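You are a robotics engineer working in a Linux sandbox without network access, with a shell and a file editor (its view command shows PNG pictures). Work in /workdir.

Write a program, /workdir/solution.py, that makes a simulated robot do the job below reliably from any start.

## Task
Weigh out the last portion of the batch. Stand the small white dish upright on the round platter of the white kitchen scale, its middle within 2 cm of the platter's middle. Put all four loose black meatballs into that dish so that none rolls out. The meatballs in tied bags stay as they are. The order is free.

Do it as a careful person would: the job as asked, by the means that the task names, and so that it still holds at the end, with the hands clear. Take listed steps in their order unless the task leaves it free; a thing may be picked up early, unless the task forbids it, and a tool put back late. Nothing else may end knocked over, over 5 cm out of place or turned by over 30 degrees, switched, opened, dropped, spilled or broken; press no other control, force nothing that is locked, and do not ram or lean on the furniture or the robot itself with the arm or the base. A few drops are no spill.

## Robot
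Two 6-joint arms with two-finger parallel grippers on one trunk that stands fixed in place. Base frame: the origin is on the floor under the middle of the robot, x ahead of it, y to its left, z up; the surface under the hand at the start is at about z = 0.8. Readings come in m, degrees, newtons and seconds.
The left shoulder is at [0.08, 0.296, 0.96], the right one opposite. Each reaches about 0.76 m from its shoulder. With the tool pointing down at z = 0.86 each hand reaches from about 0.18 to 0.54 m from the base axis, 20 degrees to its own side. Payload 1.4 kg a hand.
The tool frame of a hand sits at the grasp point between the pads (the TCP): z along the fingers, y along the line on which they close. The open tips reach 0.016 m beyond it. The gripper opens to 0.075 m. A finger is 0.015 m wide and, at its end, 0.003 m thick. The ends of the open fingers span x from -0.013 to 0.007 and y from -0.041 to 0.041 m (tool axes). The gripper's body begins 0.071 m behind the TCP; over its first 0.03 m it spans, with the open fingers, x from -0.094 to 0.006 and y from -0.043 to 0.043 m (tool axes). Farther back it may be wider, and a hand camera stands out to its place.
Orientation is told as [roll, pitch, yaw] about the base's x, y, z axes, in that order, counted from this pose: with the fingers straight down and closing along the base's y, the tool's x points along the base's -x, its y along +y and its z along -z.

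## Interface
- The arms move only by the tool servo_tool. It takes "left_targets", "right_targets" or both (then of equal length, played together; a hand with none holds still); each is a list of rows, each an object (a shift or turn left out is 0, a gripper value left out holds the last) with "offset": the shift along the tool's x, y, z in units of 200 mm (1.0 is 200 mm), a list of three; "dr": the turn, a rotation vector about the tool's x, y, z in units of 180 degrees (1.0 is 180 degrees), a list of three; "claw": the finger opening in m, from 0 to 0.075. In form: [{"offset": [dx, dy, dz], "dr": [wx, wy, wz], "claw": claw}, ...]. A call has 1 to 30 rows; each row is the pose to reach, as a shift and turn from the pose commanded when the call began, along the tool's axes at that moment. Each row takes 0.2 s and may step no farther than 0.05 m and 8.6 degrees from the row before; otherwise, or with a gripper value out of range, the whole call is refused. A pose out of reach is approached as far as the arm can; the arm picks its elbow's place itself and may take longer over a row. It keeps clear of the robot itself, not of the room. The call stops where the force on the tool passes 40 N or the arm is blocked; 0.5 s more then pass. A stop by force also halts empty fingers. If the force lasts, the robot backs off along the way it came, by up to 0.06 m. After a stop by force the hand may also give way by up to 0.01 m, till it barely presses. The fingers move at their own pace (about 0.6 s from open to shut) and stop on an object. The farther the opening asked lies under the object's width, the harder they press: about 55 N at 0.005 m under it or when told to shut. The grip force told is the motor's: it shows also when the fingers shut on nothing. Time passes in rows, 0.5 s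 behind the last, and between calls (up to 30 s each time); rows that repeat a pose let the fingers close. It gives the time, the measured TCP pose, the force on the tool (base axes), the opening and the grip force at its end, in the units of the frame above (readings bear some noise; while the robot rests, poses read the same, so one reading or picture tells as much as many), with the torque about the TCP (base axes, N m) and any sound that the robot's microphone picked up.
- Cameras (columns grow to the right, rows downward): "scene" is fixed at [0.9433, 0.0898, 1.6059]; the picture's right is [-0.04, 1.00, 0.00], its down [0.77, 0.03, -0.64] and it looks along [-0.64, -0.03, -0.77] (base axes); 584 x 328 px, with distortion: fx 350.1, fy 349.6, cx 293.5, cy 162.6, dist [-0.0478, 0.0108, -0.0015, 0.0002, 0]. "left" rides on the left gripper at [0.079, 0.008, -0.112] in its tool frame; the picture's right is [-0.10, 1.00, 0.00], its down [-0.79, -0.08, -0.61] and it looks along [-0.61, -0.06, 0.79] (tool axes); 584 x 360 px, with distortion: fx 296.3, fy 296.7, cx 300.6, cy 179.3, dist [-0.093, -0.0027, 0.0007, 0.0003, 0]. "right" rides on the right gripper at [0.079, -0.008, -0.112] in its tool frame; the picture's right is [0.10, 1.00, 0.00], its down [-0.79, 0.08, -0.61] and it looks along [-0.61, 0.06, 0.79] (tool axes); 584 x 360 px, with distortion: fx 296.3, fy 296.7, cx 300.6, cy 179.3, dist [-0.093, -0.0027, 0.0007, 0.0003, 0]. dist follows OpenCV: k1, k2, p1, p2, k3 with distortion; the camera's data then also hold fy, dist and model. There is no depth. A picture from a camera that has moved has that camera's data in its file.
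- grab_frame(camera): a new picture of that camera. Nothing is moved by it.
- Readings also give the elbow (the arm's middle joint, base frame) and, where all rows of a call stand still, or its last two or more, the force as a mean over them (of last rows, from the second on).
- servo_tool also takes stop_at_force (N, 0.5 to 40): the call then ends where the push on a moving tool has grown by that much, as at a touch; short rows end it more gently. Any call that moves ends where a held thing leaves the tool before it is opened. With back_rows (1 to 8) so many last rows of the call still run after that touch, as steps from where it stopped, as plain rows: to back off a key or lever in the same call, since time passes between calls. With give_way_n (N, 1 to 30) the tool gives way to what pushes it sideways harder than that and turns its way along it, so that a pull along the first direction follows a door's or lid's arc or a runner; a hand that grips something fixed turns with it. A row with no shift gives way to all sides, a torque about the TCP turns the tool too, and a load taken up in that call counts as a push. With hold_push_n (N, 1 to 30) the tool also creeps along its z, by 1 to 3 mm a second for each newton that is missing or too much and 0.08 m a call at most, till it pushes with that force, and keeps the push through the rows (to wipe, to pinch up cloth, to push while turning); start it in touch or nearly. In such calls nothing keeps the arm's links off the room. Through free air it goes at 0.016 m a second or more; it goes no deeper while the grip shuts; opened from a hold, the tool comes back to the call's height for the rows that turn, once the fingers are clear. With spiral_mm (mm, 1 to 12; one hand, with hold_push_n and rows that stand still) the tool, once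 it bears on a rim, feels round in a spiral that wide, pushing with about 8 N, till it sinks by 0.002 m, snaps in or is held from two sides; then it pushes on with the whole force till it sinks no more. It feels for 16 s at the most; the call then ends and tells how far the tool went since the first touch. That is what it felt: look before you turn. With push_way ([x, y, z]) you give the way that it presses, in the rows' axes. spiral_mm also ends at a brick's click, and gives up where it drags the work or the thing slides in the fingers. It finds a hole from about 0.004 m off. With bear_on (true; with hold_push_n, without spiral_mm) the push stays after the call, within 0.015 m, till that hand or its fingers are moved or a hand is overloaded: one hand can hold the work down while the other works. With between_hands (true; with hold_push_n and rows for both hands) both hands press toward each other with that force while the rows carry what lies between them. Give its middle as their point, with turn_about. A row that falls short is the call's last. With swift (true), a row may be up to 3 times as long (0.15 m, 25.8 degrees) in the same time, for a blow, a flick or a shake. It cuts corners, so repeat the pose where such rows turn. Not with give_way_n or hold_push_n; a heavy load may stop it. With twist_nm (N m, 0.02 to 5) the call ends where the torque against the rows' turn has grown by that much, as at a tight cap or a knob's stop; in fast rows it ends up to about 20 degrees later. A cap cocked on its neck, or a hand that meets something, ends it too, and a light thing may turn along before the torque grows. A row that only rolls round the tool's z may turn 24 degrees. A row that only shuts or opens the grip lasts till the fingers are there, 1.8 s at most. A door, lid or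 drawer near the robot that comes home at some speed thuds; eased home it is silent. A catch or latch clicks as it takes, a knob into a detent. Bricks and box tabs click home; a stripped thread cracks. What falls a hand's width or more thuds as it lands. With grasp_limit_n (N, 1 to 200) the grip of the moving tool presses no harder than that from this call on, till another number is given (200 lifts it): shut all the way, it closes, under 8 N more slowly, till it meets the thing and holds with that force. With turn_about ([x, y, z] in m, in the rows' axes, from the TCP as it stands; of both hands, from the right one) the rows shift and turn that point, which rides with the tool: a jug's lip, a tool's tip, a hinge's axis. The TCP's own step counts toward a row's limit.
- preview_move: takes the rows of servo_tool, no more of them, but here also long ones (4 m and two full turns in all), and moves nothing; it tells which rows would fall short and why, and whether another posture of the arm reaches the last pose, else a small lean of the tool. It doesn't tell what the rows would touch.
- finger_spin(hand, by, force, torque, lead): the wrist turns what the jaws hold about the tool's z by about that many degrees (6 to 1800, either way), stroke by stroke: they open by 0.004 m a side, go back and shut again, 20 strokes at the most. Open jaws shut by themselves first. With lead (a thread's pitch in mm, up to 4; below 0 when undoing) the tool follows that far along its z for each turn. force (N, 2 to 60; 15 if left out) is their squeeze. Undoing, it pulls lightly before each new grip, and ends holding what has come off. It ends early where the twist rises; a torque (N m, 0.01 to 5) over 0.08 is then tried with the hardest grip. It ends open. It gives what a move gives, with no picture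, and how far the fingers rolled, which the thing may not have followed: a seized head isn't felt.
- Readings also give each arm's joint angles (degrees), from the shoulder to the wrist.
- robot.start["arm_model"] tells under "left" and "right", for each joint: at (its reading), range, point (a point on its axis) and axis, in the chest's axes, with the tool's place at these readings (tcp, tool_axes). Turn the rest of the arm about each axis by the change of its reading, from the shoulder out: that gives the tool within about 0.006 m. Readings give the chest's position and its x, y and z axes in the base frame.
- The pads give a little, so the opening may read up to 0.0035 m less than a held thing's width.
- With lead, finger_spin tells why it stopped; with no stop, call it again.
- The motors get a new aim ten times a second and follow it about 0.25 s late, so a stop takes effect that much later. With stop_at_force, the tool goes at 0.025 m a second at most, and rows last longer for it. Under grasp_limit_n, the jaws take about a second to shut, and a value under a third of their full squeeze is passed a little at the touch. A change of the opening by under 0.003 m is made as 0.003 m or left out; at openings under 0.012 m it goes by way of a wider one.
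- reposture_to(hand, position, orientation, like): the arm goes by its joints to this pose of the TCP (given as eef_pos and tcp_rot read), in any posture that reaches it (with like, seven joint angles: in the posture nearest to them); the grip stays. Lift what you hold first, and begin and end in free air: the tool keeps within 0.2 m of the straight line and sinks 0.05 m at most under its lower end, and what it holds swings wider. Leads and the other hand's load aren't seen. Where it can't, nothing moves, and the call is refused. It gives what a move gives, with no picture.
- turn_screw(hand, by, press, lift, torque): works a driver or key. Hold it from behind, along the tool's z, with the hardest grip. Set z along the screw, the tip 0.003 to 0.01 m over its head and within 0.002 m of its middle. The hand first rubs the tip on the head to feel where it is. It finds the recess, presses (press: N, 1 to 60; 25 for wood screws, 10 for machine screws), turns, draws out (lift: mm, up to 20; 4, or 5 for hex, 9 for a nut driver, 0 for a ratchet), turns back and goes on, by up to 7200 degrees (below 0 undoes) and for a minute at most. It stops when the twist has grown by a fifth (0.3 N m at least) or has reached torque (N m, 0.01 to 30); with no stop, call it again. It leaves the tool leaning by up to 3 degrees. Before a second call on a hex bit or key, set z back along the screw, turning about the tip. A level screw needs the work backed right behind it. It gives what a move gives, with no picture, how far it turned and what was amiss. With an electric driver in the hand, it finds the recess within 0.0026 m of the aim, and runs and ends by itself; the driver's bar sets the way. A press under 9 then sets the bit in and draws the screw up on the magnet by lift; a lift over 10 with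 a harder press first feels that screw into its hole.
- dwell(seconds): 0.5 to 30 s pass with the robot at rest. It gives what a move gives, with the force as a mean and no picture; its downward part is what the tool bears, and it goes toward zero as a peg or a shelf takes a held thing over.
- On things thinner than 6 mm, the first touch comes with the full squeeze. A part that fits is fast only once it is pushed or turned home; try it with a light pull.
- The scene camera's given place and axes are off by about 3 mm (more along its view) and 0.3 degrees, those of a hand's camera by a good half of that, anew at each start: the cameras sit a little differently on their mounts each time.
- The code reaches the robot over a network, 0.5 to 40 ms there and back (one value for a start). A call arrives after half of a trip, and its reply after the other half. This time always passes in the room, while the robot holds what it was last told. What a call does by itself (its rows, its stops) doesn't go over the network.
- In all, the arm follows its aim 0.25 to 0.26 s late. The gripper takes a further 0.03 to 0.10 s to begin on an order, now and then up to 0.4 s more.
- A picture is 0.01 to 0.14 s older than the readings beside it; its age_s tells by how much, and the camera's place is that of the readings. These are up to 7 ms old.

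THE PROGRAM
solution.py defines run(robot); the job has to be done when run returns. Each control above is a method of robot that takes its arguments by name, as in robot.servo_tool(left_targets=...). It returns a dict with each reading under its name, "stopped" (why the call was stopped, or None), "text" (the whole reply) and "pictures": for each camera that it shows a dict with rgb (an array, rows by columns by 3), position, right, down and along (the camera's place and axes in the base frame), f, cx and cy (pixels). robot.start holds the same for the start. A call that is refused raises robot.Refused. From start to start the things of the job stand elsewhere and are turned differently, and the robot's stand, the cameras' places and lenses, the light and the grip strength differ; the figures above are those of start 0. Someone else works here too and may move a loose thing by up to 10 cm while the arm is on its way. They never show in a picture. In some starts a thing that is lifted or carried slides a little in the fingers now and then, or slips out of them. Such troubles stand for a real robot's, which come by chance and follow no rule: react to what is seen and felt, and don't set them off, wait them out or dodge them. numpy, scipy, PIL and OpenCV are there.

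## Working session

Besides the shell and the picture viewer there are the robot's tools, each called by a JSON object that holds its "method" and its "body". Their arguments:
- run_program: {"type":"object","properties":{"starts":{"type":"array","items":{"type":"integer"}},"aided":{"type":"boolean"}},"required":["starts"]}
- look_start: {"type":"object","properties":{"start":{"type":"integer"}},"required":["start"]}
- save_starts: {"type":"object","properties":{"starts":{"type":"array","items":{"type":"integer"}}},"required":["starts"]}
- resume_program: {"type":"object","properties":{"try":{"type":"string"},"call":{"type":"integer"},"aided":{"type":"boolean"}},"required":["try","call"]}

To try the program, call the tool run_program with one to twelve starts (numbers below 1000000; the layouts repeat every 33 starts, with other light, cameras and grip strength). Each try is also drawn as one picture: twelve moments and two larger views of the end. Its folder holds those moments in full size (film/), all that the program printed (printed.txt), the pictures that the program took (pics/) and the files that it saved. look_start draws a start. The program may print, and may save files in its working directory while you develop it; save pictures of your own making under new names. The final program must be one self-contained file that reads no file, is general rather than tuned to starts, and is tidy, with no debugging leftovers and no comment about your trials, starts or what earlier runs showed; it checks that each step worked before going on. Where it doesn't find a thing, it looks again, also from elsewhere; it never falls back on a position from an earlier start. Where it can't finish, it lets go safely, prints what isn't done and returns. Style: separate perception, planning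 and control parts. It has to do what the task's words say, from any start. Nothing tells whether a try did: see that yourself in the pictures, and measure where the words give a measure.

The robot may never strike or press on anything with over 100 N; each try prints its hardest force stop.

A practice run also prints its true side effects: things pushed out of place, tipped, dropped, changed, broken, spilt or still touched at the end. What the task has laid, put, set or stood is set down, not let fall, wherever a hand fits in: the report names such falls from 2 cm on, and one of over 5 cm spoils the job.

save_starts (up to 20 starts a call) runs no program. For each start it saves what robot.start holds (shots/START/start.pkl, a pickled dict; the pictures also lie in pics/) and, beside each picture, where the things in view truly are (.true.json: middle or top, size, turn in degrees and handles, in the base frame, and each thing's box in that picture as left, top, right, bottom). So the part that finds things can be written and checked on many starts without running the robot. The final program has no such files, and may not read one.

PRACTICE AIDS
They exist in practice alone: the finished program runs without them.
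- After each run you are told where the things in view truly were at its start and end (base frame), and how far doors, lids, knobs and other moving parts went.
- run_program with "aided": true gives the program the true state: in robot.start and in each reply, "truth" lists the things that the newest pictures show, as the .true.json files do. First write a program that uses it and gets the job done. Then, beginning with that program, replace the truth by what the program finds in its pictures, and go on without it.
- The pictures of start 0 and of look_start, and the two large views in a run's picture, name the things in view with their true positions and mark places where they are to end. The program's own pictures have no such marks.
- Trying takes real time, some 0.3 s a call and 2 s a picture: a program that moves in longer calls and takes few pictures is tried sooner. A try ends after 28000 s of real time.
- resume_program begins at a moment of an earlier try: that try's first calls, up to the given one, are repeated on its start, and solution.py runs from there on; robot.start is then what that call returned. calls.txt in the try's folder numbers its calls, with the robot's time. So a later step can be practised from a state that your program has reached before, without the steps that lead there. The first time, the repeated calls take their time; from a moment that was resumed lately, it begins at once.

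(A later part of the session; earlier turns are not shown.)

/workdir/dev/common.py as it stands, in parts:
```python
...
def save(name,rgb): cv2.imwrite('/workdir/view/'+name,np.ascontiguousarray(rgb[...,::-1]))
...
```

```bash
cd /workdir/dev/src; cat c_eyes.py; cat ../debug_tail.py
```

```text
def tray_spots(estimate):
    """A grid of the centres that a ball can have in the tray."""
    spots = ground_grid(TABLE + TRAY_FLOOR + BALL_RADIUS).reshape(-1, 3)
    return spots[box_distance(to_local(estimate['tray'], spots), TRAY_OPENING) < -0.018]


def stray_spots(estimate):
    """A grid of the centres that a ball can have on the table or the scale, within reach and off the keys."""
    spots = ground_grid(TABLE + BALL_RADIUS).reshape(-1, 3)
    spots = spots[estimate.kinematics.spans(spots) & (level_distance(spots, estimate['dish']) > DISH_RADIUS + 0.004)
                  & (box_distance(to_local(estimate['tray'], spots), TRAY_OPENING) > 0.005)]
    spots[from_scale(estimate['scale'], spots) < -0.005, 2] += SCALE_HEIGHT
    spots[level_distance(spots, estimate['scale']) < PLATTER_RADIUS, 2] = TABLE + PLATTER_HEIGHT + BALL_RADIUS
    return spots[box_distance(to_local(estimate['scale'], spots) - [KEYS_OFFSET, 0, 0], KEYS_BOX) > 0]


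def ball_outlines(camera, centres, radius, count=20):
    return centres[:, None] + radius * ring(count) @ np.swapaxes(camera.facing(centres), 1, 2)


def ball_scores(estimate, camera, spots):
    """How much of a sharp outline of a ball's size each spot has, less what is light within it."""
    outlines = ball_outlines(camera, spots, BALL_RADIUS)
    visible = estimate.in_sight(camera, outlines)
    centres = camera.project(spots)[:, None]
    spokes = camera.project(outlines) - centres
    ways, gradient, votes = unit(spokes), camera.gradient(1.0), 0
    for share in np.linspace(0.8, 1.2, 7):
        slopes = sample(gradient, centres + share * spokes)
        outward = (slopes * ways).sum(-1) - np.abs(slopes[..., 0] * ways[..., 1] - slopes[..., 1] * ways[..., 0])
        votes = np.maximum(votes, np.tanh(outward / 0.07) * (1 - 5 * (share - 1) ** 2))
    core = np.median(sample(camera.light, centres + 0.4 * spokes), axis=1, keepdims=True)
    light = np.clip((sample(camera.light, centres + 0.7 * spokes) - core - 0.25) / 0.3, 0, 1)
    return ((votes - 1.5 * light) * visible).sum(1) / np.maximum(visible.sum(1), 14)


def peaks(spots, scores, least):
    """The centres of the balls that these scores tell of, the clearest first."""
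    found = []
    while scores.max(initial=0) > least:
        distances = np.linalg.norm(spots - spots[scores.argmax()], axis=1)
        weights = np.maximum(scores - 0.85 * scores.max(), 0) * (distances < 0.006)
        found.append(weights @ spots / weights.sum())
        scores = scores * (distances > 1.5 * BALL_RADIUS)
    return found


def dark_spots(estimate, camera, spots):
    """Those of these spots that are in sight and as dark as a ball."""
    spots = spots[estimate.in_sight(camera, spots)]
    cores = np.median(sample(camera.light, camera.project(ball_outlines(camera, spots, 0.5 * BALL_RADIUS, 8))), axis=1)
    return spots[cores < np.percentile(camera.light, 90) - 0.65]


def find_balls(estimate, camera, spots, least):
    """The centres of the balls that stand out dark from a light ground at these spots."""
    spots = dark_spots(estimate, camera, spots)
    return peaks(spots, ball_scores(estimate, camera, spots), least)


def find_new_balls(estimate, camera, earlier, spots, least):
    """The centres of the balls at these spots, on any ground, that weren't there in the camera's earlier picture.

    A spot that has grown darker has to be darker than a shadow makes it.
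    """
    def change(points):
        return sample(camera.light, camera.project(points)) - sample(earlier.light, earlier.project(points))

    spots = dark_spots(estimate, camera, spots[(np.abs(change(spots)) > least) & earlier.sees(spots)])
    inside = change(np.hstack([ball_outlines(camera, spots, share * BALL_RADIUS, 8) for share in (0.3, 0.65)]))
    around = change(ball_outlines(camera, spots, 1.4 * BALL_RADIUS))
    sign = np.sign(inside.mean(1, keepdims=True))
    scores = np.percentile(sign * inside, 25, axis=1) - np.maximum(np.percentile(sign * around, 80, axis=1), 0)
    return peaks(spots, scores - SHADOW_DEPTH * (sign[:, 0] < 0), least)


def without_doubles(balls):
    kept = []
    for ball in balls:
        if all(np.linalg.norm(ball - other) > 1.5 * BALL_RADIUS for other in kept):
            kept.append(ball)
    return kept


def find_balls_in_dish(estimate, camera, most):
    """The centres, in the dish's frame, of at most so many balls that best cover what is dark inside the dish.

    The dish grows darker as it fills, and a ball's dark part lies below its centre, since its top is glossy.
    """
    dish, grid = estimate['dish'], ground_grid(0.0, ((-0.05, 0.051),) * 2).reshape(-1, 3)
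    radii = np.linalg.norm(grid, axis=1)
    mouth = to_base(dish, grid[radii < DISH_RADIUS - 0.004] + DISH_HEIGHT * UP)
    mouth = mouth[camera.sees(mouth)]
    if not len(mouth):
        return NO_POINTS
    inside = sample(camera.light, camera.project(mouth))
    rim = sample(camera.light, camera.project(to_base(dish, DISH_RADIUS * ring(60) + DISH_HEIGHT * UP)))
    dark = np.clip((0.7 * np.percentile(rim, 70) + 0.3 * inside.mean() - 0.45 - inside) / 0.2, -0.6, 1)
    spots = grid[radii < 0.0255] + (DISH_FLOOR + BALL_RADIUS) * UP
    rays, offsets = unit(mouth - camera.position), to_base(dish, spots - 0.004 * UP) - camera.position
    covers = ((offsets ** 2).sum(1)[:, None] - (offsets @ rays.T) ** 2 < (1.02 * BALL_RADIUS) ** 2).astype(float)
    apart = np.linalg.norm(spots[:, None] - spots, axis=-1) > 1.9 * BALL_RADIUS
    price = 0.19 * np.pi * (BALL_RADIUS / GRID_STEP) ** 2

    def with_best_added(chosen):
        return chosen + [np.where(apart[chosen].all(0), covers @ (dark * ~covers[chosen].any(0)), -np.inf).argmax()]

    trials = [[]]
    for count, first in itertools.product(range(1, most + 1), np.flatnonzero(covers @ dark > 0)[::5]):
        chosen = [first]
        for _ in range(2 * count):
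            chosen = with_best_added(chosen[1:] if len(chosen) == count else chosen)
        trials.append(chosen)
    return spots[max(trials, key=lambda chosen: dark @ covers[chosen].any(0) - price * len(chosen))]


def likely_rest(dish, scale):
    """The likely pose of a dish whose rim was found as if it stood level, and the spread of that pose.

    Where it touches the scale without standing on the platter, it may lean.
    """
    gap = from_scale(scale, dish[:3])
    if gap > DISH_RADIUS + 0.003 or level_distance(dish[:3], scale) < PLATTER_RADIUS - DISH_FOOT:
        return dish, Estimate.FRESH['dish']
    if gap < 0:
        return dish, Estimate.IN_HAND
    away = unit(from_scale(scale, dish[:3] + 0.001 * np.eye(3)) - gap)
    return dish + np.append(0.006 * UP - 0.009 * away, 18 * np.cross(UP, away)), Estimate.LEANING


def cover_hand(view, tcp, axes, opening):
    """Leave the gripper out of its own camera's picture."""
    body = np.array([(x, y, z) for x in (-0.094, 0.0065) for y in (-0.055, 0.055) for z in (-0.064, -0.09)])
    for levels in (FINGER[:3, 0], FINGER[2:, 0]):
        for finger in finger_points(opening, levels):
            view.cover(finger.reshape(-1, 3) @ axes.T + tcp, 5)
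    view.cover(body @ axes.T + tcp, 5)


# The estimate after a picture, its placed camera, the things that fit it, and those in sight that don't fit.
Sight = namedtuple('Sight', 'estimate camera seen missed')


class Eyes:
    """Takes pictures and keeps the estimate up to date with them."""

    FITS = {'scale': 0.45, 'tray': 0.36, 'dish': 0.45, 'ball': 0.48}
    FINDS = {'scale': 0.45, 'tray': 0.33, 'dish': 0.65}
    GOOD_FIT = 0.6
    BALL_IN_TRAY, BALL_ELSEWHERE, NEW_BALL = 0.48, 0.85, 0.15

    def __init__(self, robot, arm, other_arm):
        self.robot, self.arm, self.other_arm = robot, arm, other_arm
        self.estimate = Estimate(arm.kinematics)
        view, (tcp, tool) = View(robot.start['pictures']['left']), arm.kinematics.forward(arm.joints)
        self.mount = (view.position - tcp) @ tool, tool.T @ view.axes

    def take(self, camera, hidden):
        """A new picture in which the robot is covered, and with it these points of the tool frame."""
        picture = self.robot.grab_frame(camera=camera)['pictures'][camera]
        if camera == 'scene':
            view = View(picture)
            self.estimate.loosen('scene', Estimate.DRIFT['scene'])
            for part in (arm_parts(self.estimate.arm(), self.arm.joints, self.arm.opening)
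                         + arm_parts(self.other_arm.kinematics, self.other_arm.joints, FULLY_OPEN)):
                self.estimate.camera(view).cover(part, 3)
            return view
        view = View(picture, self.arm.joints).placed(*self.mount)
        self.estimate.loosen('arm', Estimate.DRIFT['arm'])
        if self.arm.opening > FULLY_OPEN - 0.0005:
            fitted, fits = self.estimate.fitted(view, ['fingers'])
            if fits.get('fingers', 0) > 0.7:
                self.estimate = fitted
        tcp, axes = self.estimate.arm().forward(view.joints)
        cover_hand(self.estimate.camera(view), tcp, axes, self.arm.opening)
        self.estimate.camera(view).cover(hidden @ axes.T + tcp, 8)
        return view

    def fit(self, view, names):
        """The estimate after a picture, and how well the things fit. Where they fit badly, the arm may have jolted."""
        fitted, fits = self.estimate.fitted(view, names)
        if view.joints is not None and min(fits.values(), default=1) < self.GOOD_FIT:
            jolted = copy.deepcopy(self.estimate)
            jolted.loosen('arm', Estimate.JOLT)
            refitted, refits = jolted.fitted(view, names)
            if sum(refits.get(name, 0) - fits[name] for name in fits) > 0.15:
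                return refitted, refits
        return fitted, fits

    def track(self, view):
        """Correct the estimate by the things that fit the picture; give those and the ones that don't fit."""
        names, missed = sorted(self.estimate.known), set()
        while names:
            fitted, fits = self.fit(view, names)
            worst = min(fits, key=lambda name: fits[name] - self.FITS[name], default=None)
            if worst is None or fits[worst] >= self.FITS[worst]:
                self.estimate = fitted
                return set(fits), missed
            names.remove(worst)
            missed.add(worst)
        return set(), missed

    def search(self, view, name):
        """Look for a thing all over the table, and forget it if it isn't found."""
        camera = self.estimate.camera(view)
        self.estimate.known.discard(name)
        if name != 'dish':
            score, pose = search_outline(camera, name, range(-180, 180, 4) if name == 'scale' else range(-90, 90, 3))
            if score > self.FINDS[name]:
                self.estimate.place(name, pose)
        elif 'scale' in self.estimate.known:
            grid = ground_grid(TABLE)
            gaps, near = from_scale(self.estimate['scale'], grid), self.estimate.kinematics.spans(grid)
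            score, pose = max(search_dish(camera, TABLE, near & (gaps > 0.02)),
                              search_dish(camera, TABLE + PLATTER_HEIGHT, gaps < 0), key=lambda pair: pair[0])
            if score > self.FINDS[name]:
                self.estimate.place(name, *likely_rest(pose, self.estimate['scale']))

    def look(self, camera, search=False, hidden=NO_POINTS):
        """Take a picture and learn from it. With search, things that are unknown or have moved are sought."""
        view = self.take(camera, hidden)
        self.estimate.loosen('dish', Estimate.DRIFT['dish'])
        before = copy.deepcopy(self.estimate)
        seen, missed = self.track(view)
        wanted = [name for name in ('scale', 'tray', 'dish')
                  if name not in self.estimate.known or (name in missed and camera == 'scene')]
        if search and wanted:
            self.estimate = before
            for name in wanted:
                self.search(view, name)
            seen, missed = self.track(view)
            self.estimate.known -= missed & set(wanted)
        return Sight(copy.deepcopy(self.estimate), self.estimate.camera(view), seen, missed)

    def balls_in_tray(self, sight):
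        return find_balls(self.estimate, sight.camera, tray_spots(self.estimate), self.BALL_IN_TRAY)

    def strays(self, scene, hand, earlier):
        """Balls outside the tray and the dish: new ones since an earlier sight of the scene, or else plain ones."""
        spots = stray_spots(self.estimate)
        found = earlier and find_new_balls(self.estimate, scene.camera, earlier.camera, spots, self.NEW_BALL)
        return found or find_balls(self.estimate, hand.camera, spots, self.BALL_ELSEWHERE)

    def balls_in_dish(self, scene, hand, most):
        sight = scene if 'dish' in scene.seen else hand
        return find_balls_in_dish(sight.estimate, sight.camera, most)



# ---- practice-only logging
import pickle as _pk, time as _time, traceback as _tb
np.set_printoptions(precision=1, suppress=True, linewidth=200)
_LOG, _PICS, _NOW = [], [], {'t': 0, 'truth': {}}
def _say(*a): _LOG.append('%6.1f ' % _NOW['t'] + ' '.join(str(x) for x in a))
def _truth(r):
    if 'truth' in r:
        T = {}
        for t in r['truth']: T.setdefault(t['name'], []).append(t)
        _NOW['truth'] = T
def _wrap(cls, name, after=None, before=None):
    f = getattr(cls, name)
    def g(self, *a, **k):
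        if before: before(self, *a, **k)
        r = f(self, *a, **k)
        if after: after(self, r, *a, **k)
        return r
    setattr(cls, name, g)
def _sent(self, r, rows, **o):
    _NOW['t'] = r['time']; _NOW['n'] = _NOW.get('n', 0) + 1
    extra = [l for l in r['text'].split('\n') if l and not l.startswith(('time', 'left_', 'right_', 'chest', 'left joints allow', 'right joints allow', 'truth'))]
    if (extra or r['stopped']) and 'claw' not in rows[0]: _say('TEXT', r['stopped'], str(extra)[:400])
    if 'claw' in rows[0]: _say('  claw %.3f -> %.4f grip %s' % (rows[0]['claw'], self.opening, r[self.hand + '_grip_force']))
    _NOW['F'] = r[self.hand + '_contact_force']
def _moved(self, r, path, *a, **k):
    _say('  move', self.hand, self.kinematics.forward(self.joints)[0] * 1e3, 'miss', (self.kinematics.forward(self.joints)[0] - self.kinematics.forward(path[-1])[0]) * 1e3, 'F', _NOW['F'], 'open %.4f sq %.1f' % (self.opening, self.squeeze), 'sag', self.aim - self.joints)
def _landed(self, r, thing, grip):
    _say('  LANDED', (self.tool()[0] - thing - grip.offset) * 1e3, 'ang %.1f' % angle_between(self.tool()[1], grip.axes), 'F', _NOW['F'])
def _indish(self, r, sight, *a):
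    _say('  in dish', np.round(r[:, :2] * 1e3).astype(int).tolist())
    for P in _PICS[-2:]:
        if P['free'] is sight.camera.free: P['balls'] += list(to_base(self.estimate['dish'], r))
def _prelook(self, camera, **k):
    _NOW['pre'] = self.estimate.arm().forward(self.arm.joints); _NOW['st'] = self.estimate.state.copy(); _NOW['fits'] = []
def _looked(self, sight, camera, **k):
    E = self.estimate; p, R = E.arm().forward(self.arm.joints); p0, R0 = _NOW['pre']
    th = ' '.join('%s%s' % (n[0], np.round((E[n][:3] - _NOW['st'][E.ROWS[n]][:3]) * 1e3, 1).tolist()) for n in ('dish', 'ball') if n in sight.seen)
    _say('LOOK #%d' % (len(_PICS)), camera, 'arm', (p - p0) * 1e3, '%.1fdeg' % np.degrees(np.linalg.norm(rotvec_of(R @ R0.T))), th, ' / '.join(' '.join('%s%.2f' % (n[0], x) for n, x in f.items()) for f in _NOW['fits'] if f), 'MISSED %s' % sight.missed if sight.missed else '')
    _PICS.append(dict(camera=camera, picture=_NOW['pic'], q=self.arm.joints.copy(), opening=self.arm.opening, free=sight.camera.free, mount=self.mount, state=E.state.copy(), cov=E.cov.copy(), known=set(E.known), t=_NOW['t'], truth=_NOW['truth'], balls=[], step=_NOW.get('step')))
def _balls(self, r, *a):
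    _say('  balls', 'strays' if len(a) > 1 else 'tray', [np.round(b * 1e3).astype(int).tolist() for b in r])
    for P in _PICS[-2:]:
        if len(a) > 1 or P['free'] is a[0].camera.free: P['balls'] += list(r)
def _planned(name):
    def f(self, g, thing, *a):
        p = np.asarray(thing)[:3] + g.offset
        room = min(self.obstacles.room((p + k * g.retreat)[None], g.axes[None], hand_points(g.opening))[0] for k in (0, .15, .35, .65))
        if name == 'serve_ball': _say('  spot', (g.offset + g.axes @ a[1]) * 1e3, 'held', a[1] * 1e3)
        _say('  plan', name, 'at', np.asarray(thing)[:3] * 1e3, 'off', g.offset * 1e3, 'tilt %.0f lean %.0f open %.0f room %.1f' % (np.degrees(np.arccos(-g.axes[2, 2])), np.degrees(np.arcsin(g.axes[2, 1])), g.opening * 1e3, room * 1e3), 'q', self.kinematics.inverse(p, g.axes)[0].round())
    return f
_wrap(Arm, 'send', _sent); _wrap(Arm, 'follow', _moved); _wrap(Job, 'land', _landed); _wrap(Eyes, 'balls_in_dish', _indish)
_wrap(Eyes, 'look', _looked, _prelook); _wrap(Eyes, 'balls_in_tray', _balls); _wrap(Eyes, 'strays', _balls)
_wrap(Estimate, 'fitted', lambda s, r, *a: _NOW.setdefault('fits', []).append(r[1]))
for _n in ('take_ball', 'serve_ball', 'take_dish', 'set_dish'): _wrap(Planner, _n, _planned(_n))
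for _n in ('survey', 'take_dish', 'stand_dish', 'take_ball', 'serve_ball', 'recover', 'put_back', 'lower_load'):
    _wrap(Job, _n, None, lambda s, *a, _n=_n, **k: (_NOW.update(step=_n), _say('==', _n, 'call', _NOW.get('n', 0))))
_wrap(Arm, 'pinch', lambda s, r, *a: _say('  PINCHED', r, '%.4f' % s.opening, 'dq', s.joints - _NOW['q0']), lambda s, *a: _NOW.update(q0=s.joints))
_wrap(Job, 'measure_dish_in_hand', lambda s, r: _say('  in hand', s.load.origin * 1e3, 'up', s.load.upright * 100, 'tilt', s.estimate['dish'][3:5], 'foot', s.estimate['dish'][:3] * 1e3))
_attempt = Job.attempt
def _attempted(self, step):
    def logged():
        try: step()
        except Setback as e:
            _say('SETBACK', e, '<', ' '.join(f.name for f in _tb.extract_tb(e.__traceback__) if f.name not in ('g', 'logged'))); raise
    return _attempt(self, logged)
Job.attempt = _attempted
_run = run
class _Robot:
    def __init__(s, robot): s.r = robot
    def __getattr__(s, n): return getattr(s.r, n)
    def dwell(s, seconds):
        r = s.r.dwell(seconds=seconds); _NOW['n'] = _NOW.get('n', 0) + 1; _NOW['t'] = r['time']; _say('  settled %.4f grip %s' % (r['left_opening'], r['left_grip_force'])); return r
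    def grab_frame(s, camera):
        r = s.r.grab_frame(camera=camera); _NOW['pic'] = r['pictures'][camera]; _NOW['n'] = _NOW.get('n', 0) + 1; _truth(r); return r
def run(robot):
    t = _time.time()
    try:
        _run(_Robot(robot))
    except BaseException:
        _say(_tb.format_exc()); raise
    finally:
        _say('real %.0f s, cpu %.0f s' % (_time.time() - t, _time.process_time()))
        open('dbg.txt', 'w').write('\n'.join(_LOG) + '\n')
        for P in _PICS: P['picture'] = dict(P['picture'], rgb=cv2.imencode('.png', P['picture']['rgb'])[1]); P['free'] = cv2.imencode('.png', P['free'])[1]
        _pk.dump(({k: v for k, v in robot.start.items() if k != 'pictures'}, _PICS), open('pics.pkl', 'wb'))
```

```bash
cd /workdir/dev/src; cat b_perception.py
```

```text
# ==================================================================== perception

# Edge points of a thing in its own frame. Seen from the camera along a tangent, the right side is
# the darker one where the sign is 1, the lighter one where it is -1, and either where it is 0.
Outline = namedtuple('Outline', 'points tangents signs')


def join(*outlines):
    return Outline(*(np.concatenate(part) for part in zip(*outlines)))


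def ring(count):
    angles = (np.arange(count) + 0.5) * 2 * np.pi / count
    return np.stack([np.cos(angles), np.sin(angles), np.zeros(count)], -1)


def circle_outline(radius, z, sign, count):
    return Outline(radius * ring(count) + z * UP, np.cross(UP, ring(count)), np.full(count, sign))


def line_outline(start, end, sign, count):
    tangent = unit(np.subtract(end, start))
    return Outline(np.linspace(start, end, count), np.tile(tangent, (count, 1)), np.full(count, sign))


def box_outline(box, z, sign, spacing):
    a, b, radius = box[0] - box[2], box[1] - box[2], box[2]
    corners = circle_outline(radius, z, sign, 4 * round(np.pi * radius / 2 / spacing))
    corners.points[:, :2] += np.sign(corners.points[:, :2]) * [a, b]
    sides = [line_outline((s * a, s * box[1], z), (-s * a, s * box[1], z), sign, round(2 * a / spacing))
             for s in (-1, 1)]
    ends = [line_outline((s * box[0], -s * b, z), (s * box[0], s * b, z), sign, round(2 * b / spacing))
            for s in (-1, 1)]
    return join(corners, *sides, *ends)


def key_strip_outline(z=0.0286):
    return join(line_outline((-0.129, -0.07, z), (-0.129, 0.066, z), 1, 36),
                line_outline((-0.1025, -0.07, z), (-0.1025, 0.066, z), -1, 36),
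                line_outline((-0.124, 0.003, z), (-0.107, 0.003, z), 1, 8),
                line_outline((-0.124, 0.064, z), (-0.107, 0.064, z), -1, 6),
                line_outline((-0.124, -0.0735, z), (-0.107, -0.0735, z), -1, 8))


def fingertip_outline():
    """The edges of the open fingers as the hand's camera sees them, in the tool frame."""
    corners = np.array([(0.0065, 0.044, -0.012), (0.0065, 0.04, 0.0145), (0.004, 0.0378, 0.0155),
                        (-0.0065, 0.0375, 0.014), (-0.026, 0.0375, -0.012)])
    return join(*(line_outline(a * (1, side, 1), b * (1, side, 1), -side, count)
                  for side in (1, -1) for a, b, count in zip(corners[:-1], corners[1:], (12, 3, 8, 8))))


OUTLINES = {
    'tray': join(box_outline(TRAY_BOX, 0.046, 1, 0.011), box_outline(TRAY_BOX, 0.046, 0, 0.016),
                 box_outline(TRAY_OPENING, TRAY_HEIGHT, -1, 0.011)),
    'scale': join(circle_outline(PLATTER_RADIUS, PLATTER_HEIGHT, 1, 50), key_strip_outline()),
    'dish': circle_outline(DISH_RADIUS - DISH_WALL / 2, DISH_HEIGHT, 0, 60),
    'ball': circle_outline(BALL_RADIUS, 0.0, 0, 32),
    'fingers': fingertip_outline(),
}
ROUGHNESS = {'tray': 0.0005, 'scale': 0.0005, 'dish': 0.001, 'ball': 0.0012, 'fingers': 0.0002}
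SHADOW_DEPTH = 0.27
RIMS = {'tray': (TRAY_OPENING, 0.013, TRAY_HEIGHT), 'dish': ((DISH_RADIUS - DISH_WALL,) * 3, DISH_WALL, DISH_HEIGHT)}


class View:
    """One picture with its camera. A hand's picture has the arm's joint readings and is placed in the tool frame."""

    def __init__(self, picture, joints=None):
        self.joints = joints
        self.position = np.array(picture['position'], float)
        self.axes = Rotation.from_matrix(np.array([picture[k] for k in ('right', 'down', 'along')]).T).as_matrix()
        self.focal = np.array([picture['f'], picture.get('fy', picture['f'])])
        self.centre = np.array([picture['cx'], picture['cy']])
        self.dist = np.array(picture.get('dist', np.zeros(5)), float)
        self.light = np.log(picture['rgb'].astype(np.float32).mean(2) + 15)
        self.free = np.zeros(self.light.shape, np.uint8)
        self.free[2:-2, 2:-2] = 1

    def placed(self, position, axes):
        view = copy.copy(self)
        view.position, view.axes = position, axes
        return view

    def project(self, points):
        local = (points - self.position) @ self.axes
        depth = np.maximum(local[..., 2], 1e-4)
        x, y = local[..., 0] / depth, local[..., 1] / depth
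        r2 = np.minimum(x * x + y * y, 2.5)
        k1, k2, p1, p2, k3 = self.dist
        gain = 1 + r2 * (k1 + r2 * (k2 + r2 * k3))
        return np.stack([x * gain + 2 * p1 * x * y + p2 * (r2 + 2 * x * x),
                         y * gain + p1 * (r2 + 2 * y * y) + 2 * p2 * x * y], -1) * self.focal + self.centre

    def scale(self, points):
        """Pixels per metre at these points."""
        return self.focal[0] / np.linalg.norm(points - self.position, axis=-1)

    def facing(self, points):
        """Axes at these points whose z points at the camera."""
        z = unit(self.position - points)
        x = unit(np.cross(z, self.axes[:, 1]))
        return np.stack([x, np.cross(z, x), z], -1)

    def sees(self, points):
        """Whether points fall within the picture and clear of the robot."""
        return sample(self.free, self.project(points), cv2.INTER_NEAREST) > 0

    def cover(self, points, margin):
        """Leave out the part of the picture that a convex body takes up."""
        points = points[(points - self.position) @ self.axes[:, 2] > 0.01]
        if len(points):
            hull = cv2.convexHull(np.clip(self.project(points), -4000, 4000).round().astype(np.int32))
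            cv2.fillConvexPoly(self.free, hull, 0)
            cv2.polylines(self.free, [hull], True, 0, 2 * margin)

    def gradient(self, blur):
        smooth = cv2.GaussianBlur(self.light, (0, 0), blur)
        return np.dstack([cv2.Sobel(smooth, -1, 1, 0), cv2.Sobel(smooth, -1, 0, 1)]) * (blur / 8)

    def flat_slopes(self, grid, faint):
        """Slopes of brightness over a level grid, as complex numbers whose size saturates above faint."""
        flat = cv2.GaussianBlur(sample(self.light, self.project(grid)), (0, 0), 0.8)
        slope = (cv2.Sobel(flat, -1, 0, 1) + 1j * cv2.Sobel(flat, -1, 1, 0)) / 8 * self.sees(grid)
        return (slope / (np.abs(slope) + faint)).astype(np.complex64)


def sample(image, pixels, interpolation=cv2.INTER_LINEAR):
    flat = np.clip(pixels, -9999, 9999).astype(np.float32).reshape(-1, 2)
    padded = np.resize(flat, (len(flat) // 1024 + 1, 1024, 2))
    values = cv2.remap(image, padded, None, interpolation)
    return values.reshape(-1, *image.shape[2:])[:len(flat)].reshape(pixels.shape[:-1] + image.shape[2:])


GRID_STEP = 0.002


def ground_grid(z, area=WORK_AREA):
    x, y = np.meshgrid(np.arange(*area[0], GRID_STEP), np.arange(*area[1], GRID_STEP), indexing='ij')
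    return np.stack([x, y, np.full_like(x, z)], -1)


def best_place(grid, scores, foot, yaw=0.0):
    x, y, _ = grid[np.unravel_index(scores.argmax(), scores.shape)]
    return scores.max(), standing(x, y, foot, yaw)


def search_outline(view, name, yaws):
    """The score and the pose of the best fit of an outline anywhere on the table."""
    points, tangents, signs = OUTLINES[name]
    grid = ground_grid(TABLE)
    size = [cv2.getOptimalDFTSize(n + int(np.linalg.norm(points, axis=1).max() / GRID_STEP)) for n in grid.shape[:2]]
    layers = []
    for z, signed in set(zip(points[:, 2], signs != 0)):
        slopes = view.flat_slopes(grid + z * UP, 0.04)
        field = slopes if signed else slopes ** 2 / (np.abs(slopes) + 1e-6)
        layers.append(((points[:, 2] == z) & ((signs != 0) == signed), fft.fft2(field, size)))
    found = []
    for yaw in yaws:
        rot = turn_about(2, yaw).T
        cells = np.round(points @ rot / GRID_STEP).astype(int)[:, :2]
        lefts = tangents @ rot @ [1j, -1, 0]
        weights = np.where(signs == 0, lefts ** 2, signs * lefts) / len(signs)
        total = 0
        for members, spectrum in layers:
            kernel = np.zeros(size, np.complex64)
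            np.add.at(kernel, tuple(cells[members].T), weights[members])
            total = total + spectrum * np.conj(fft.fft2(kernel))
        found.append(best_place(grid, fft.ifft2(total).real[:grid.shape[0], :grid.shape[1]], TABLE, yaw))
    return max(found, key=lambda pair: pair[0])


def search_dish(view, foot, allowed):
    """The score and the pose of the ring of the dish's size whose weaker half is clearest."""
    grid = ground_grid(foot + DISH_HEIGHT)
    slopes = view.flat_slopes(grid, 0.004)
    votes = []
    for x, y, _ in ring(24):
        across = slopes * np.complex64(x - 1j * y)
        radial = np.abs(across.real) - np.abs(across.imag)
        radii = (DISH_RADIUS + np.array([-0.004, -0.002, 0, 0.002])) / GRID_STEP
        votes.append(np.max([np.roll(radial, (-round(r * x), -round(r * y)), (0, 1)) for r in radii], 0))
    return best_place(grid, np.sort(votes, 0)[:12].mean(0) * allowed, foot)


def edge_strength(slope, signs):
    return np.where(signs == 0, np.abs(slope), -slope * signs)


def nearest_edges(gradient, pixels, normals, signs, reach):
    """How far along its normal the strongest edge within reach lies from each pixel, and how clear it is."""
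    offsets = reach[:, None] * np.linspace(-1, 1, 33)
    slopes = sample(gradient, pixels[:, None] + offsets[..., None] * normals[:, None], cv2.INTER_CUBIC)
    strength = edge_strength((slopes * normals[:, None]).sum(-1), signs[:, None])
    best = strength.argmax(1)
    clear = np.tanh(np.maximum(strength.max(1) - 0.005, 0) / 0.02) * (best % 32 > 0)
    return offsets[np.arange(len(best)), best], clear


def align_edges(view, pixels, normals, signs, motions):
    """The mix of the possible motions of these pixels that lays them best on edges, by random search."""
    random = np.random.default_rng(0)
    _, sizes, ways = np.linalg.svd(np.einsum('nik,ni->nk', motions, normals), full_matrices=False)
    ways = ways[sizes > np.sqrt(len(pixels)) * 0.6]
    motions = (motions @ ways.T).reshape(len(pixels) * 2, len(ways))
    mean, spread = np.zeros(len(ways)), np.eye(len(ways))
    for _ in range(14 if len(ways) else 0):
        mixes = random.multivariate_normal(mean, spread, 1200)
        moves = (mixes @ motions.T).reshape(len(mixes), -1, 2)
        blur = np.clip(0.4 * (moves * normals).sum(-1).std(0).mean(), 1.0, 6.0)
        slopes = sample(view.gradient(blur) * view.free[..., None], pixels + moves)
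        strength = np.tanh(edge_strength((slopes * normals).sum(-1), signs) / 0.1) * np.where(signs == 0, 0.7, 1)
        best = mixes[np.argsort((mixes ** 2).sum(1) * 0.7 - strength.sum(1))[:60]]
        mean, spread = best.mean(0), np.atleast_2d(np.cov(best.T)) * 1.3
    return mean @ ways


def spread_of(shift, turned):
    return np.concatenate([np.broadcast_to(shift, 3), np.broadcast_to(turned, 3)])


class Estimate:
    """A Kalman filter over the errors of the arm and the cameras, and over the poses of the things."""

    ERRORS = {'joints': np.array([0.7, 1.0, 0.8, 3.5, 1.8, 1.8]), 'arm': spread_of(0.004, 0.4),
              'mount': spread_of((0.0015, 0.0015, 0.002), 0.2), 'scene': spread_of((0.003, 0.003, 0.006), 0.3)}
    DRIFT = {'arm': spread_of(0.0016, 0.4), 'scene': spread_of(0.0002, 0.0),
             'dish': spread_of((0.0015, 0.0015, 0.0), 0.0)}
    FRESH = {'tray': spread_of((0.008, 0.008, 0.0005), (0.1, 0.1, 2.5)),
             'scale': spread_of((0.008, 0.008, 0.0005), (0.1, 0.1, 2.5)),
             'dish': spread_of((0.005, 0.005, 0.0007), (0.5, 0.5, 0.0)),
             'ball': spread_of((0.005, 0.005, 0.001), 0.0)}
    IN_HAND = spread_of(0.005, (8.0, 8.0, 0.0))
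    LEANING = spread_of((0.008, 0.008, 0.004), (11.0, 11.0, 0.0))
    JOLT = spread_of(0.006, 2.0)
    ROWS = {name: i for i, name in enumerate([*ERRORS, *FRESH])}

    def __init__(self, kinematics):
        self.kinematics = kinematics
        self.state = np.zeros((len(self.ROWS), 6))
        self.cov = np.diag(np.concatenate([*self.ERRORS.values(), *self.FRESH.values()]) ** 2)
        self.known = set()

    def __getitem__(self, name):
        return self.state[self.ROWS[name]].copy()

    def place(self, name, pose, spread=None):
        """Start anew with a thing at about this pose."""
        block = slice(6 * self.ROWS[name], 6 * self.ROWS[name] + 6)
        self.state[self.ROWS[name]] = pose
        self.cov[block, :] = self.cov[:, block] = 0
        self.cov[block, block] = np.diag((self.FRESH[name] if spread is None else spread) ** 2)
        self.known.add(name)

    def loosen(self, name, spread):
        block = slice(6 * self.ROWS[name], 6 * self.ROWS[name] + 6)
        self.cov[block, block] += np.diag(spread ** 2)

    def moved(self, step):
        other = copy.copy(self)
        other.state = self.state + step.reshape(-1, 6)
        return other

    def arm(self):
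        """The kinematics that tell where the tool truly is."""
        return self.kinematics.corrected(self['joints'], self['arm'][:3], self['arm'][3:])

    def camera(self, view):
        """The view with its camera where it truly is."""
        error = self['scene' if view.joints is None else 'mount']
        position, axes = view.position + view.axes @ error[:3], view.axes @ turn(error[3:])
        if view.joints is not None:
            tcp, tool = self.arm().forward(view.joints)
            position, axes = tcp + tool @ position, tool @ axes
        return view.placed(position, axes)

    def in_sight(self, camera, points):
        """Whether the camera sees these points past the robot and past the rims of the tray and the dish."""
        visible = camera.sees(points)
        for name in self.known & set(RIMS):
            opening, width, height = RIMS[name]
            local, eye = to_local(self[name], points), to_local(self[name], camera.position)
            at_rim = local + (eye - local) * ((height - local[..., 2:]) / (eye[2] - local[..., 2:]))
            gap = box_distance(at_rim, opening)
            past_rim = np.where(box_distance(local, opening) < 0, gap < 0, gap > width)
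            visible &= past_rim | (local[..., 2] > height - 0.004)
        return visible

    def edges(self, view, names):
        """The camera, and the points and tangents of these things' outlines in the base frame."""
        camera, points, tangents = self.camera(view), [], []
        for name in names:
            if name == 'fingers':
                origin, axes = self.arm().forward(view.joints)
            else:
                origin = self[name][:3]
                axes = camera.facing(origin) if name == 'ball' else axes_of(self[name])
            points.append(OUTLINES[name].points @ axes.T + origin)
            tangents.append(OUTLINES[name].tangents @ axes.T)
        return camera, np.vstack(points), np.vstack(tangents)

    def linearised(self, view, names, root):
        """The outlines' pixels, their normals, how root's columns move them, their visibility and their scale."""
        camera, points, tangents = self.edges(view, names)
        pixels = camera.project(points)
        normals = unit(camera.project(points + 1e-4 * tangents) - pixels)[:, ::-1] * [-1, 1]
        shifted = [self.moved(0.01 * column).edges(view, names) for column in root.T]
        motions = np.stack([(other.project(moved) - pixels) / 0.01 for other, moved, _ in shifted], -1)
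        return pixels, normals, motions, self.in_sight(camera, points), camera.scale(points)

    def fitted(self, view, names):
        """The estimate after this picture, and for each thing in sight the share of its outline that fits."""
        owners = np.concatenate([np.full(len(OUTLINES[name].signs), i) for i, name in enumerate(names)])
        signs = np.concatenate([OUTLINES[name].signs for name in names])
        roughness = np.array([ROUGHNESS[name] for name in names])[owners]
        sizes = np.sqrt(np.diag(self.cov)) + 1e-12
        values, vectors = np.linalg.eigh(self.cov / np.outer(sizes, sizes))
        root = sizes[:, None] * vectors[:, values > 1e-9] * np.sqrt(values[values > 1e-9])
        count = root.shape[1]
        pixels, normals, motions, visible, _ = self.linearised(view, names, root)
        if not visible.any():
            return self, {}
        mix = np.zeros(count + len(names))
        mix[:count] = align_edges(view, pixels[visible], normals[visible], signs[visible], motions[visible])
        pixels, normals, motions, visible, scale = self.moved(root @ mix[:count]).linearised(view, names, root)
        noise = np.hypot(0.5, roughness * scale)
        swelling = np.eye(len(names))[owners] * noise[:, None] * 0.7
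        rows = np.hstack([np.einsum('nik,ni->nk', motions, normals), swelling])
        gradient, origin = view.gradient(0.9), mix.copy()
        for slack in (3.0, 2.0, 1.0, 1.0):
            expected = pixels + (rows @ (mix - origin))[:, None] * normals
            offsets, clear = nearest_edges(gradient, expected, normals, signs, slack + 2 * noise)
            target = offsets + rows @ mix
            for _ in range(3):
                misfit = (target - rows @ mix) / noise
                weights = 0.3 * visible * clear / (1 + misfit ** 2) / noise ** 2
                information = np.eye(len(mix)) + rows.T @ (rows * weights[:, None])
                mix = np.linalg.solve(information, rows.T @ (weights * target))
        result = self.moved(root @ mix[:count])
        result.cov = root @ np.linalg.inv(information)[:count, :count] @ root.T
        fits = clear * (np.abs(misfit) < 1.5)
        return result, {name: fits[visible & (owners == i)].mean() for i, name in enumerate(names)
                        if visible[owners == i].mean() > 0.3}
```

```bash
cd /workdir; python3 - <<'E'
from PIL import Image
import numpy as np
def strip(run, out):
    import glob
    ss=sorted(glob.glob(f'runs/{run}/pics/*_scene.png'))
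    print(ss)
    return ss
ss=strip('108_start2009','')
W=Image.new('RGB',(1280,640))
for i,f in enumerate([s for s in ss if any(k in s for k in ('032_','075_','133_','190_','250_','280_'))]):
    im=Image.open(f).convert('RGB').crop((197,205,267,265)).resize((373,320),Image.LANCZOS)
    W.paste(im,((i%3)*400,(i//3)*320))
W.save('/tmp/s2009.png')
E
```

```text
['runs/108_start2009/pics/000_scene.png', 'runs/108_start2009/pics/003_scene.png', 'runs/108_start2009/pics/032_scene.png', 'runs/108_start2009/pics/075_scene.png', 'runs/108_start2009/pics/133_scene.png', 'runs/108_start2009/pics/190_scene.png', 'runs/108_start2009/pics/250_scene.png', 'runs/108_start2009/pics/253_scene.png', 'runs/108_start2009/pics/258_scene.png', 'runs/108_start2009/pics/262_scene.png', 'runs/108_start2009/pics/265_scene.png', 'runs/108_start2009/pics/268_scene.png', 'runs/108_start2009/pics/271_scene.png', 'runs/108_start2009/pics/274_scene.png', 'runs/108_start2009/pics/277_scene.png', 'runs/108_start2009/pics/280_scene.png']
```

View /tmp/s2009.png

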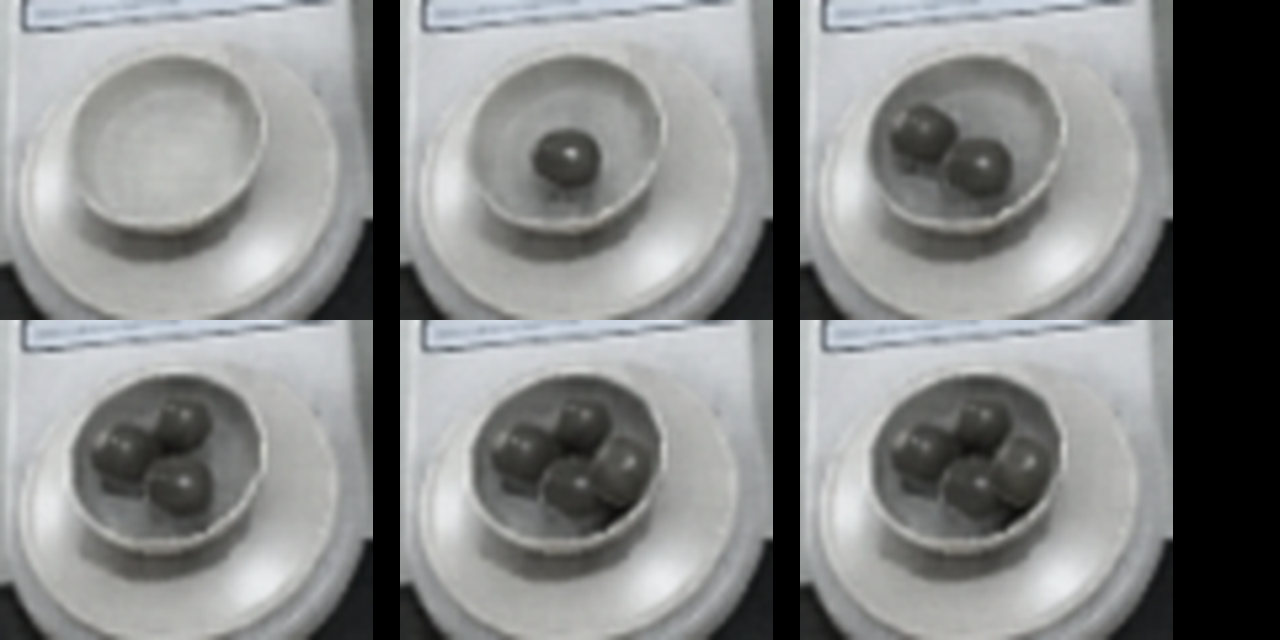

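```bash
cd /workdir/dev; cat t_serve.py | head -70; echo ------; cat t_count3.py | head -70; echo -----; cat common.py | head -60; ls ../runs/108_start2009; ls ../runs/106_start100; ls ../runs | wc -l
```

```text
import sys,time
from common import *
exec(source('abcd'))
np.set_printoptions(precision=1,suppress=True,linewidth=190)
st=load(0); K=Kinematics(st,'left')
for pl in ([.465,-.03],[.515,-.08],[.565,-.08]):
    E=Estimate(K); pl=np.array([*pl,TABLE+PLATTER_HEIGHT]); E.place('scale',standing(*pl[:2])); E.place('dish',standing(*pl))
    h=K.heading(pl); print('platter',pl,h)
    for az in range(0,360,45):
        row=[]
        spot=lambda a: pl+0.02*np.array([np.cos(np.radians(h+a)),np.sin(np.radians(h+a)),0])+.021*UP
        for others in ([],[90,180,270]):
          for drop in (.008,.012,.015):
            P=Planner(K,K.HOME,Obstacles(E,[spot(az+o) for o in others]))
            axes,costs=P.orientations(pl,range(-90,91,15),range(0,51,6),(-24,-12,0,12,24))
            off=spot(az)+drop*UP-pl-axes@BALL_GRIP; ret=0.045*unit(UP-1.5*axes[:,:,2])
            c,g=P.choose(pl,off,axes,ret,costs*.2,.031,.01,-.01)
            room=P.obstacles.room((pl+g.offset)[None],g.axes[None],hand_points(g.opening))[0]
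            row.append('%4.1f t%2.0f l%3.0f'%(room*1e3,np.degrees(np.arccos(-g.axes[2,2])),np.degrees(np.arcsin(g.axes[2,1]))))
        print('%3d'%az,' | '.join(row))
------
from show import *
import show, collections, inspect
from multiprocessing import Pool
src=open('src/c_eyes.py').read(); src=src[src.index('def find_balls_in_dish'):src.index('def cover_hand')]
V={}
for price in (.25,.33,.4):
  for dk in (.58,.64,.7,.76):
    g=dict(show.__dict__); exec(src.replace('price = 0.25','price = %g'%price).replace('white - 0.6','white - %g*max(white-np.percentile(sample(camera.light, camera.project(mouth)),8),.8)'%dk),g); V[price,dk]=g['find_balls_in_dish']
g=dict(show.__dict__); exec(src.replace('    dark = np.clip','    return white-np.percentile(sample(camera.light, camera.project(mouth)),8)\n    dark = np.clip'),g); lev=g['find_balls_in_dish']
def one(run):
  st,P=read(run); out=[]
  for a,p in enumerate(P):
    if p['camera']=='scene' and p['step']=='survey' and 'dish' in p['known'] and p['truth'].get('dip dish'):
      c=np.array(p['truth']['dip dish'][0]['centre']); B=np.array([b['centre'] for b in p['truth']['black meatball']])
      B=B[np.linalg.norm((B-c)[:,:2],axis=1)<.04]
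      if c[2]<.83 or a+1>=len(P) or len(B)<2: continue
      E,v=restore(st,p); cam=E.camera(v)
      out.append((len(B),{k:len(f(E,cam,4)) for k,f in V.items()},lev(E,cam,4)))
  return out
if __name__=='__main__':
  with Pool(2) as pool: R=sum(pool.map(one,sys.argv[1:]),[])
  for k in V: print(k,'over',sum(r[1][k]>r[0] for r in R),'under',sum(r[1][k]<r[0] for r in R),len(R))
  print(np.percentile([r[2] for r in R],[0,10,50,90,100]))
-----
import pickle, json, numpy as np, cv2
def load(s):
    return pickle.load(open(f'/workdir/shots/{s}/start.pkl','rb'))
def truth(s):
    out={}
    for c in ('scene','left','right'):
        for t in json.load(open(f'/workdir/shots/{s}/pics/000_{c}.true.json'))['things']:
            out[(t['name'],tuple(t['centre']))]=t
    return list(out.values())
def save(name,rgb): cv2.imwrite('/workdir/view/'+name,np.ascontiguousarray(rgb[...,::-1]))
def grid(ims,nc):
    h=max(i.shape[0] for i in ims); w=max(i.shape[1] for i in ims)
    nr=(len(ims)+nc-1)//nc
    G=np.zeros((nr*h,nc*w,3),np.uint8)
    for k,i in enumerate(ims):
        G[k//nc*h:k//nc*h+i.shape[0],k%nc*w:k%nc*w+i.shape[1]]=i
    return G
def zoom(im,box,k,gain=1.0):
    c=im[box[1]:box[3],box[0]:box[2]].astype(np.float32)
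    return np.clip(cv2.resize(c,None,fx=k,fy=k,interpolation=cv2.INTER_CUBIC)*gain,0,255).astype(np.uint8)
def things(s):
    T=truth(s); g=lambda n:[np.array(t['centre']) for t in T if t['name']==n]
    pl=g('scale platter')[0]
    return dict(dish=g('dip dish')[0]+[0,0,.015],platter=pl+[0,0,.004],balls=np.array(g('black meatball')),tray=pl+[.194,.26,.015])
def ticks(im,box,k,step=20):
    for x in range(-(-box[0]//step)*step,box[2],step):
        X=int((x-box[0]+.5)*k); cv2.line(im,(X,0),(X,im.shape[0]),(0,160,255),1); cv2.putText(im,str(x),(X+2,12),0,.4,(255,255,0),1)
    for y in range(-(-box[1]//step)*step,box[3],step):
        Y=int((y-box[1]+.5)*k); cv2.line(im,(0,Y),(im.shape[1],Y),(0,160,255),1); cv2.putText(im,str(y),(2,Y-2),0,.4,(255,255,0),1)
    return im
def source(parts='ab'):
    import glob
    return '\n'.join(open(f).read() for f in sorted(glob.glob('/workdir/dev/src/*.py')) if f.split('/')[-1][0] in parts)
def overlay(rgb,E,view,names,k=2,box=None,gain=1.0,extra=()):
    cam,P,_=E.edges(view,names); uv=cam.project(P); vis=E.in_sight(cam,P)
    box=box or (0,0,rgb.shape[1],rgb.shape[0]); box=[int(max(0,b)) for b in box]
    rgb=rgb.copy(); edge=cv2.morphologyEx(view.free,cv2.MORPH_GRADIENT,np.ones((2,2)))>0; rgb[edge]=(0,90,200)
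    im=zoom(rgb,box,k,gain)
    for p,v in zip((uv-box[:2]+.5)*k-.5,vis):
        if abs(p).max()<5000: cv2.circle(im,tuple(np.round(p).astype(int)),1,(0,255,0) if v else (255,0,0),-1)
    for e in extra:
        p=(cam.project(e)-box[:2]+.5)*k-.5
        if abs(p).max()<5000: cv2.circle(im,tuple(np.round(p).astype(int)),int(cam.scale(e)*.013*k),(255,255,0),1)
    return im
calls.txt
film
film.png
pics
printed.txt
solution.py
calls.txt
dbg.txt
film
film.png
pics
pics.pkl
printed.txt
solution.py
269
```

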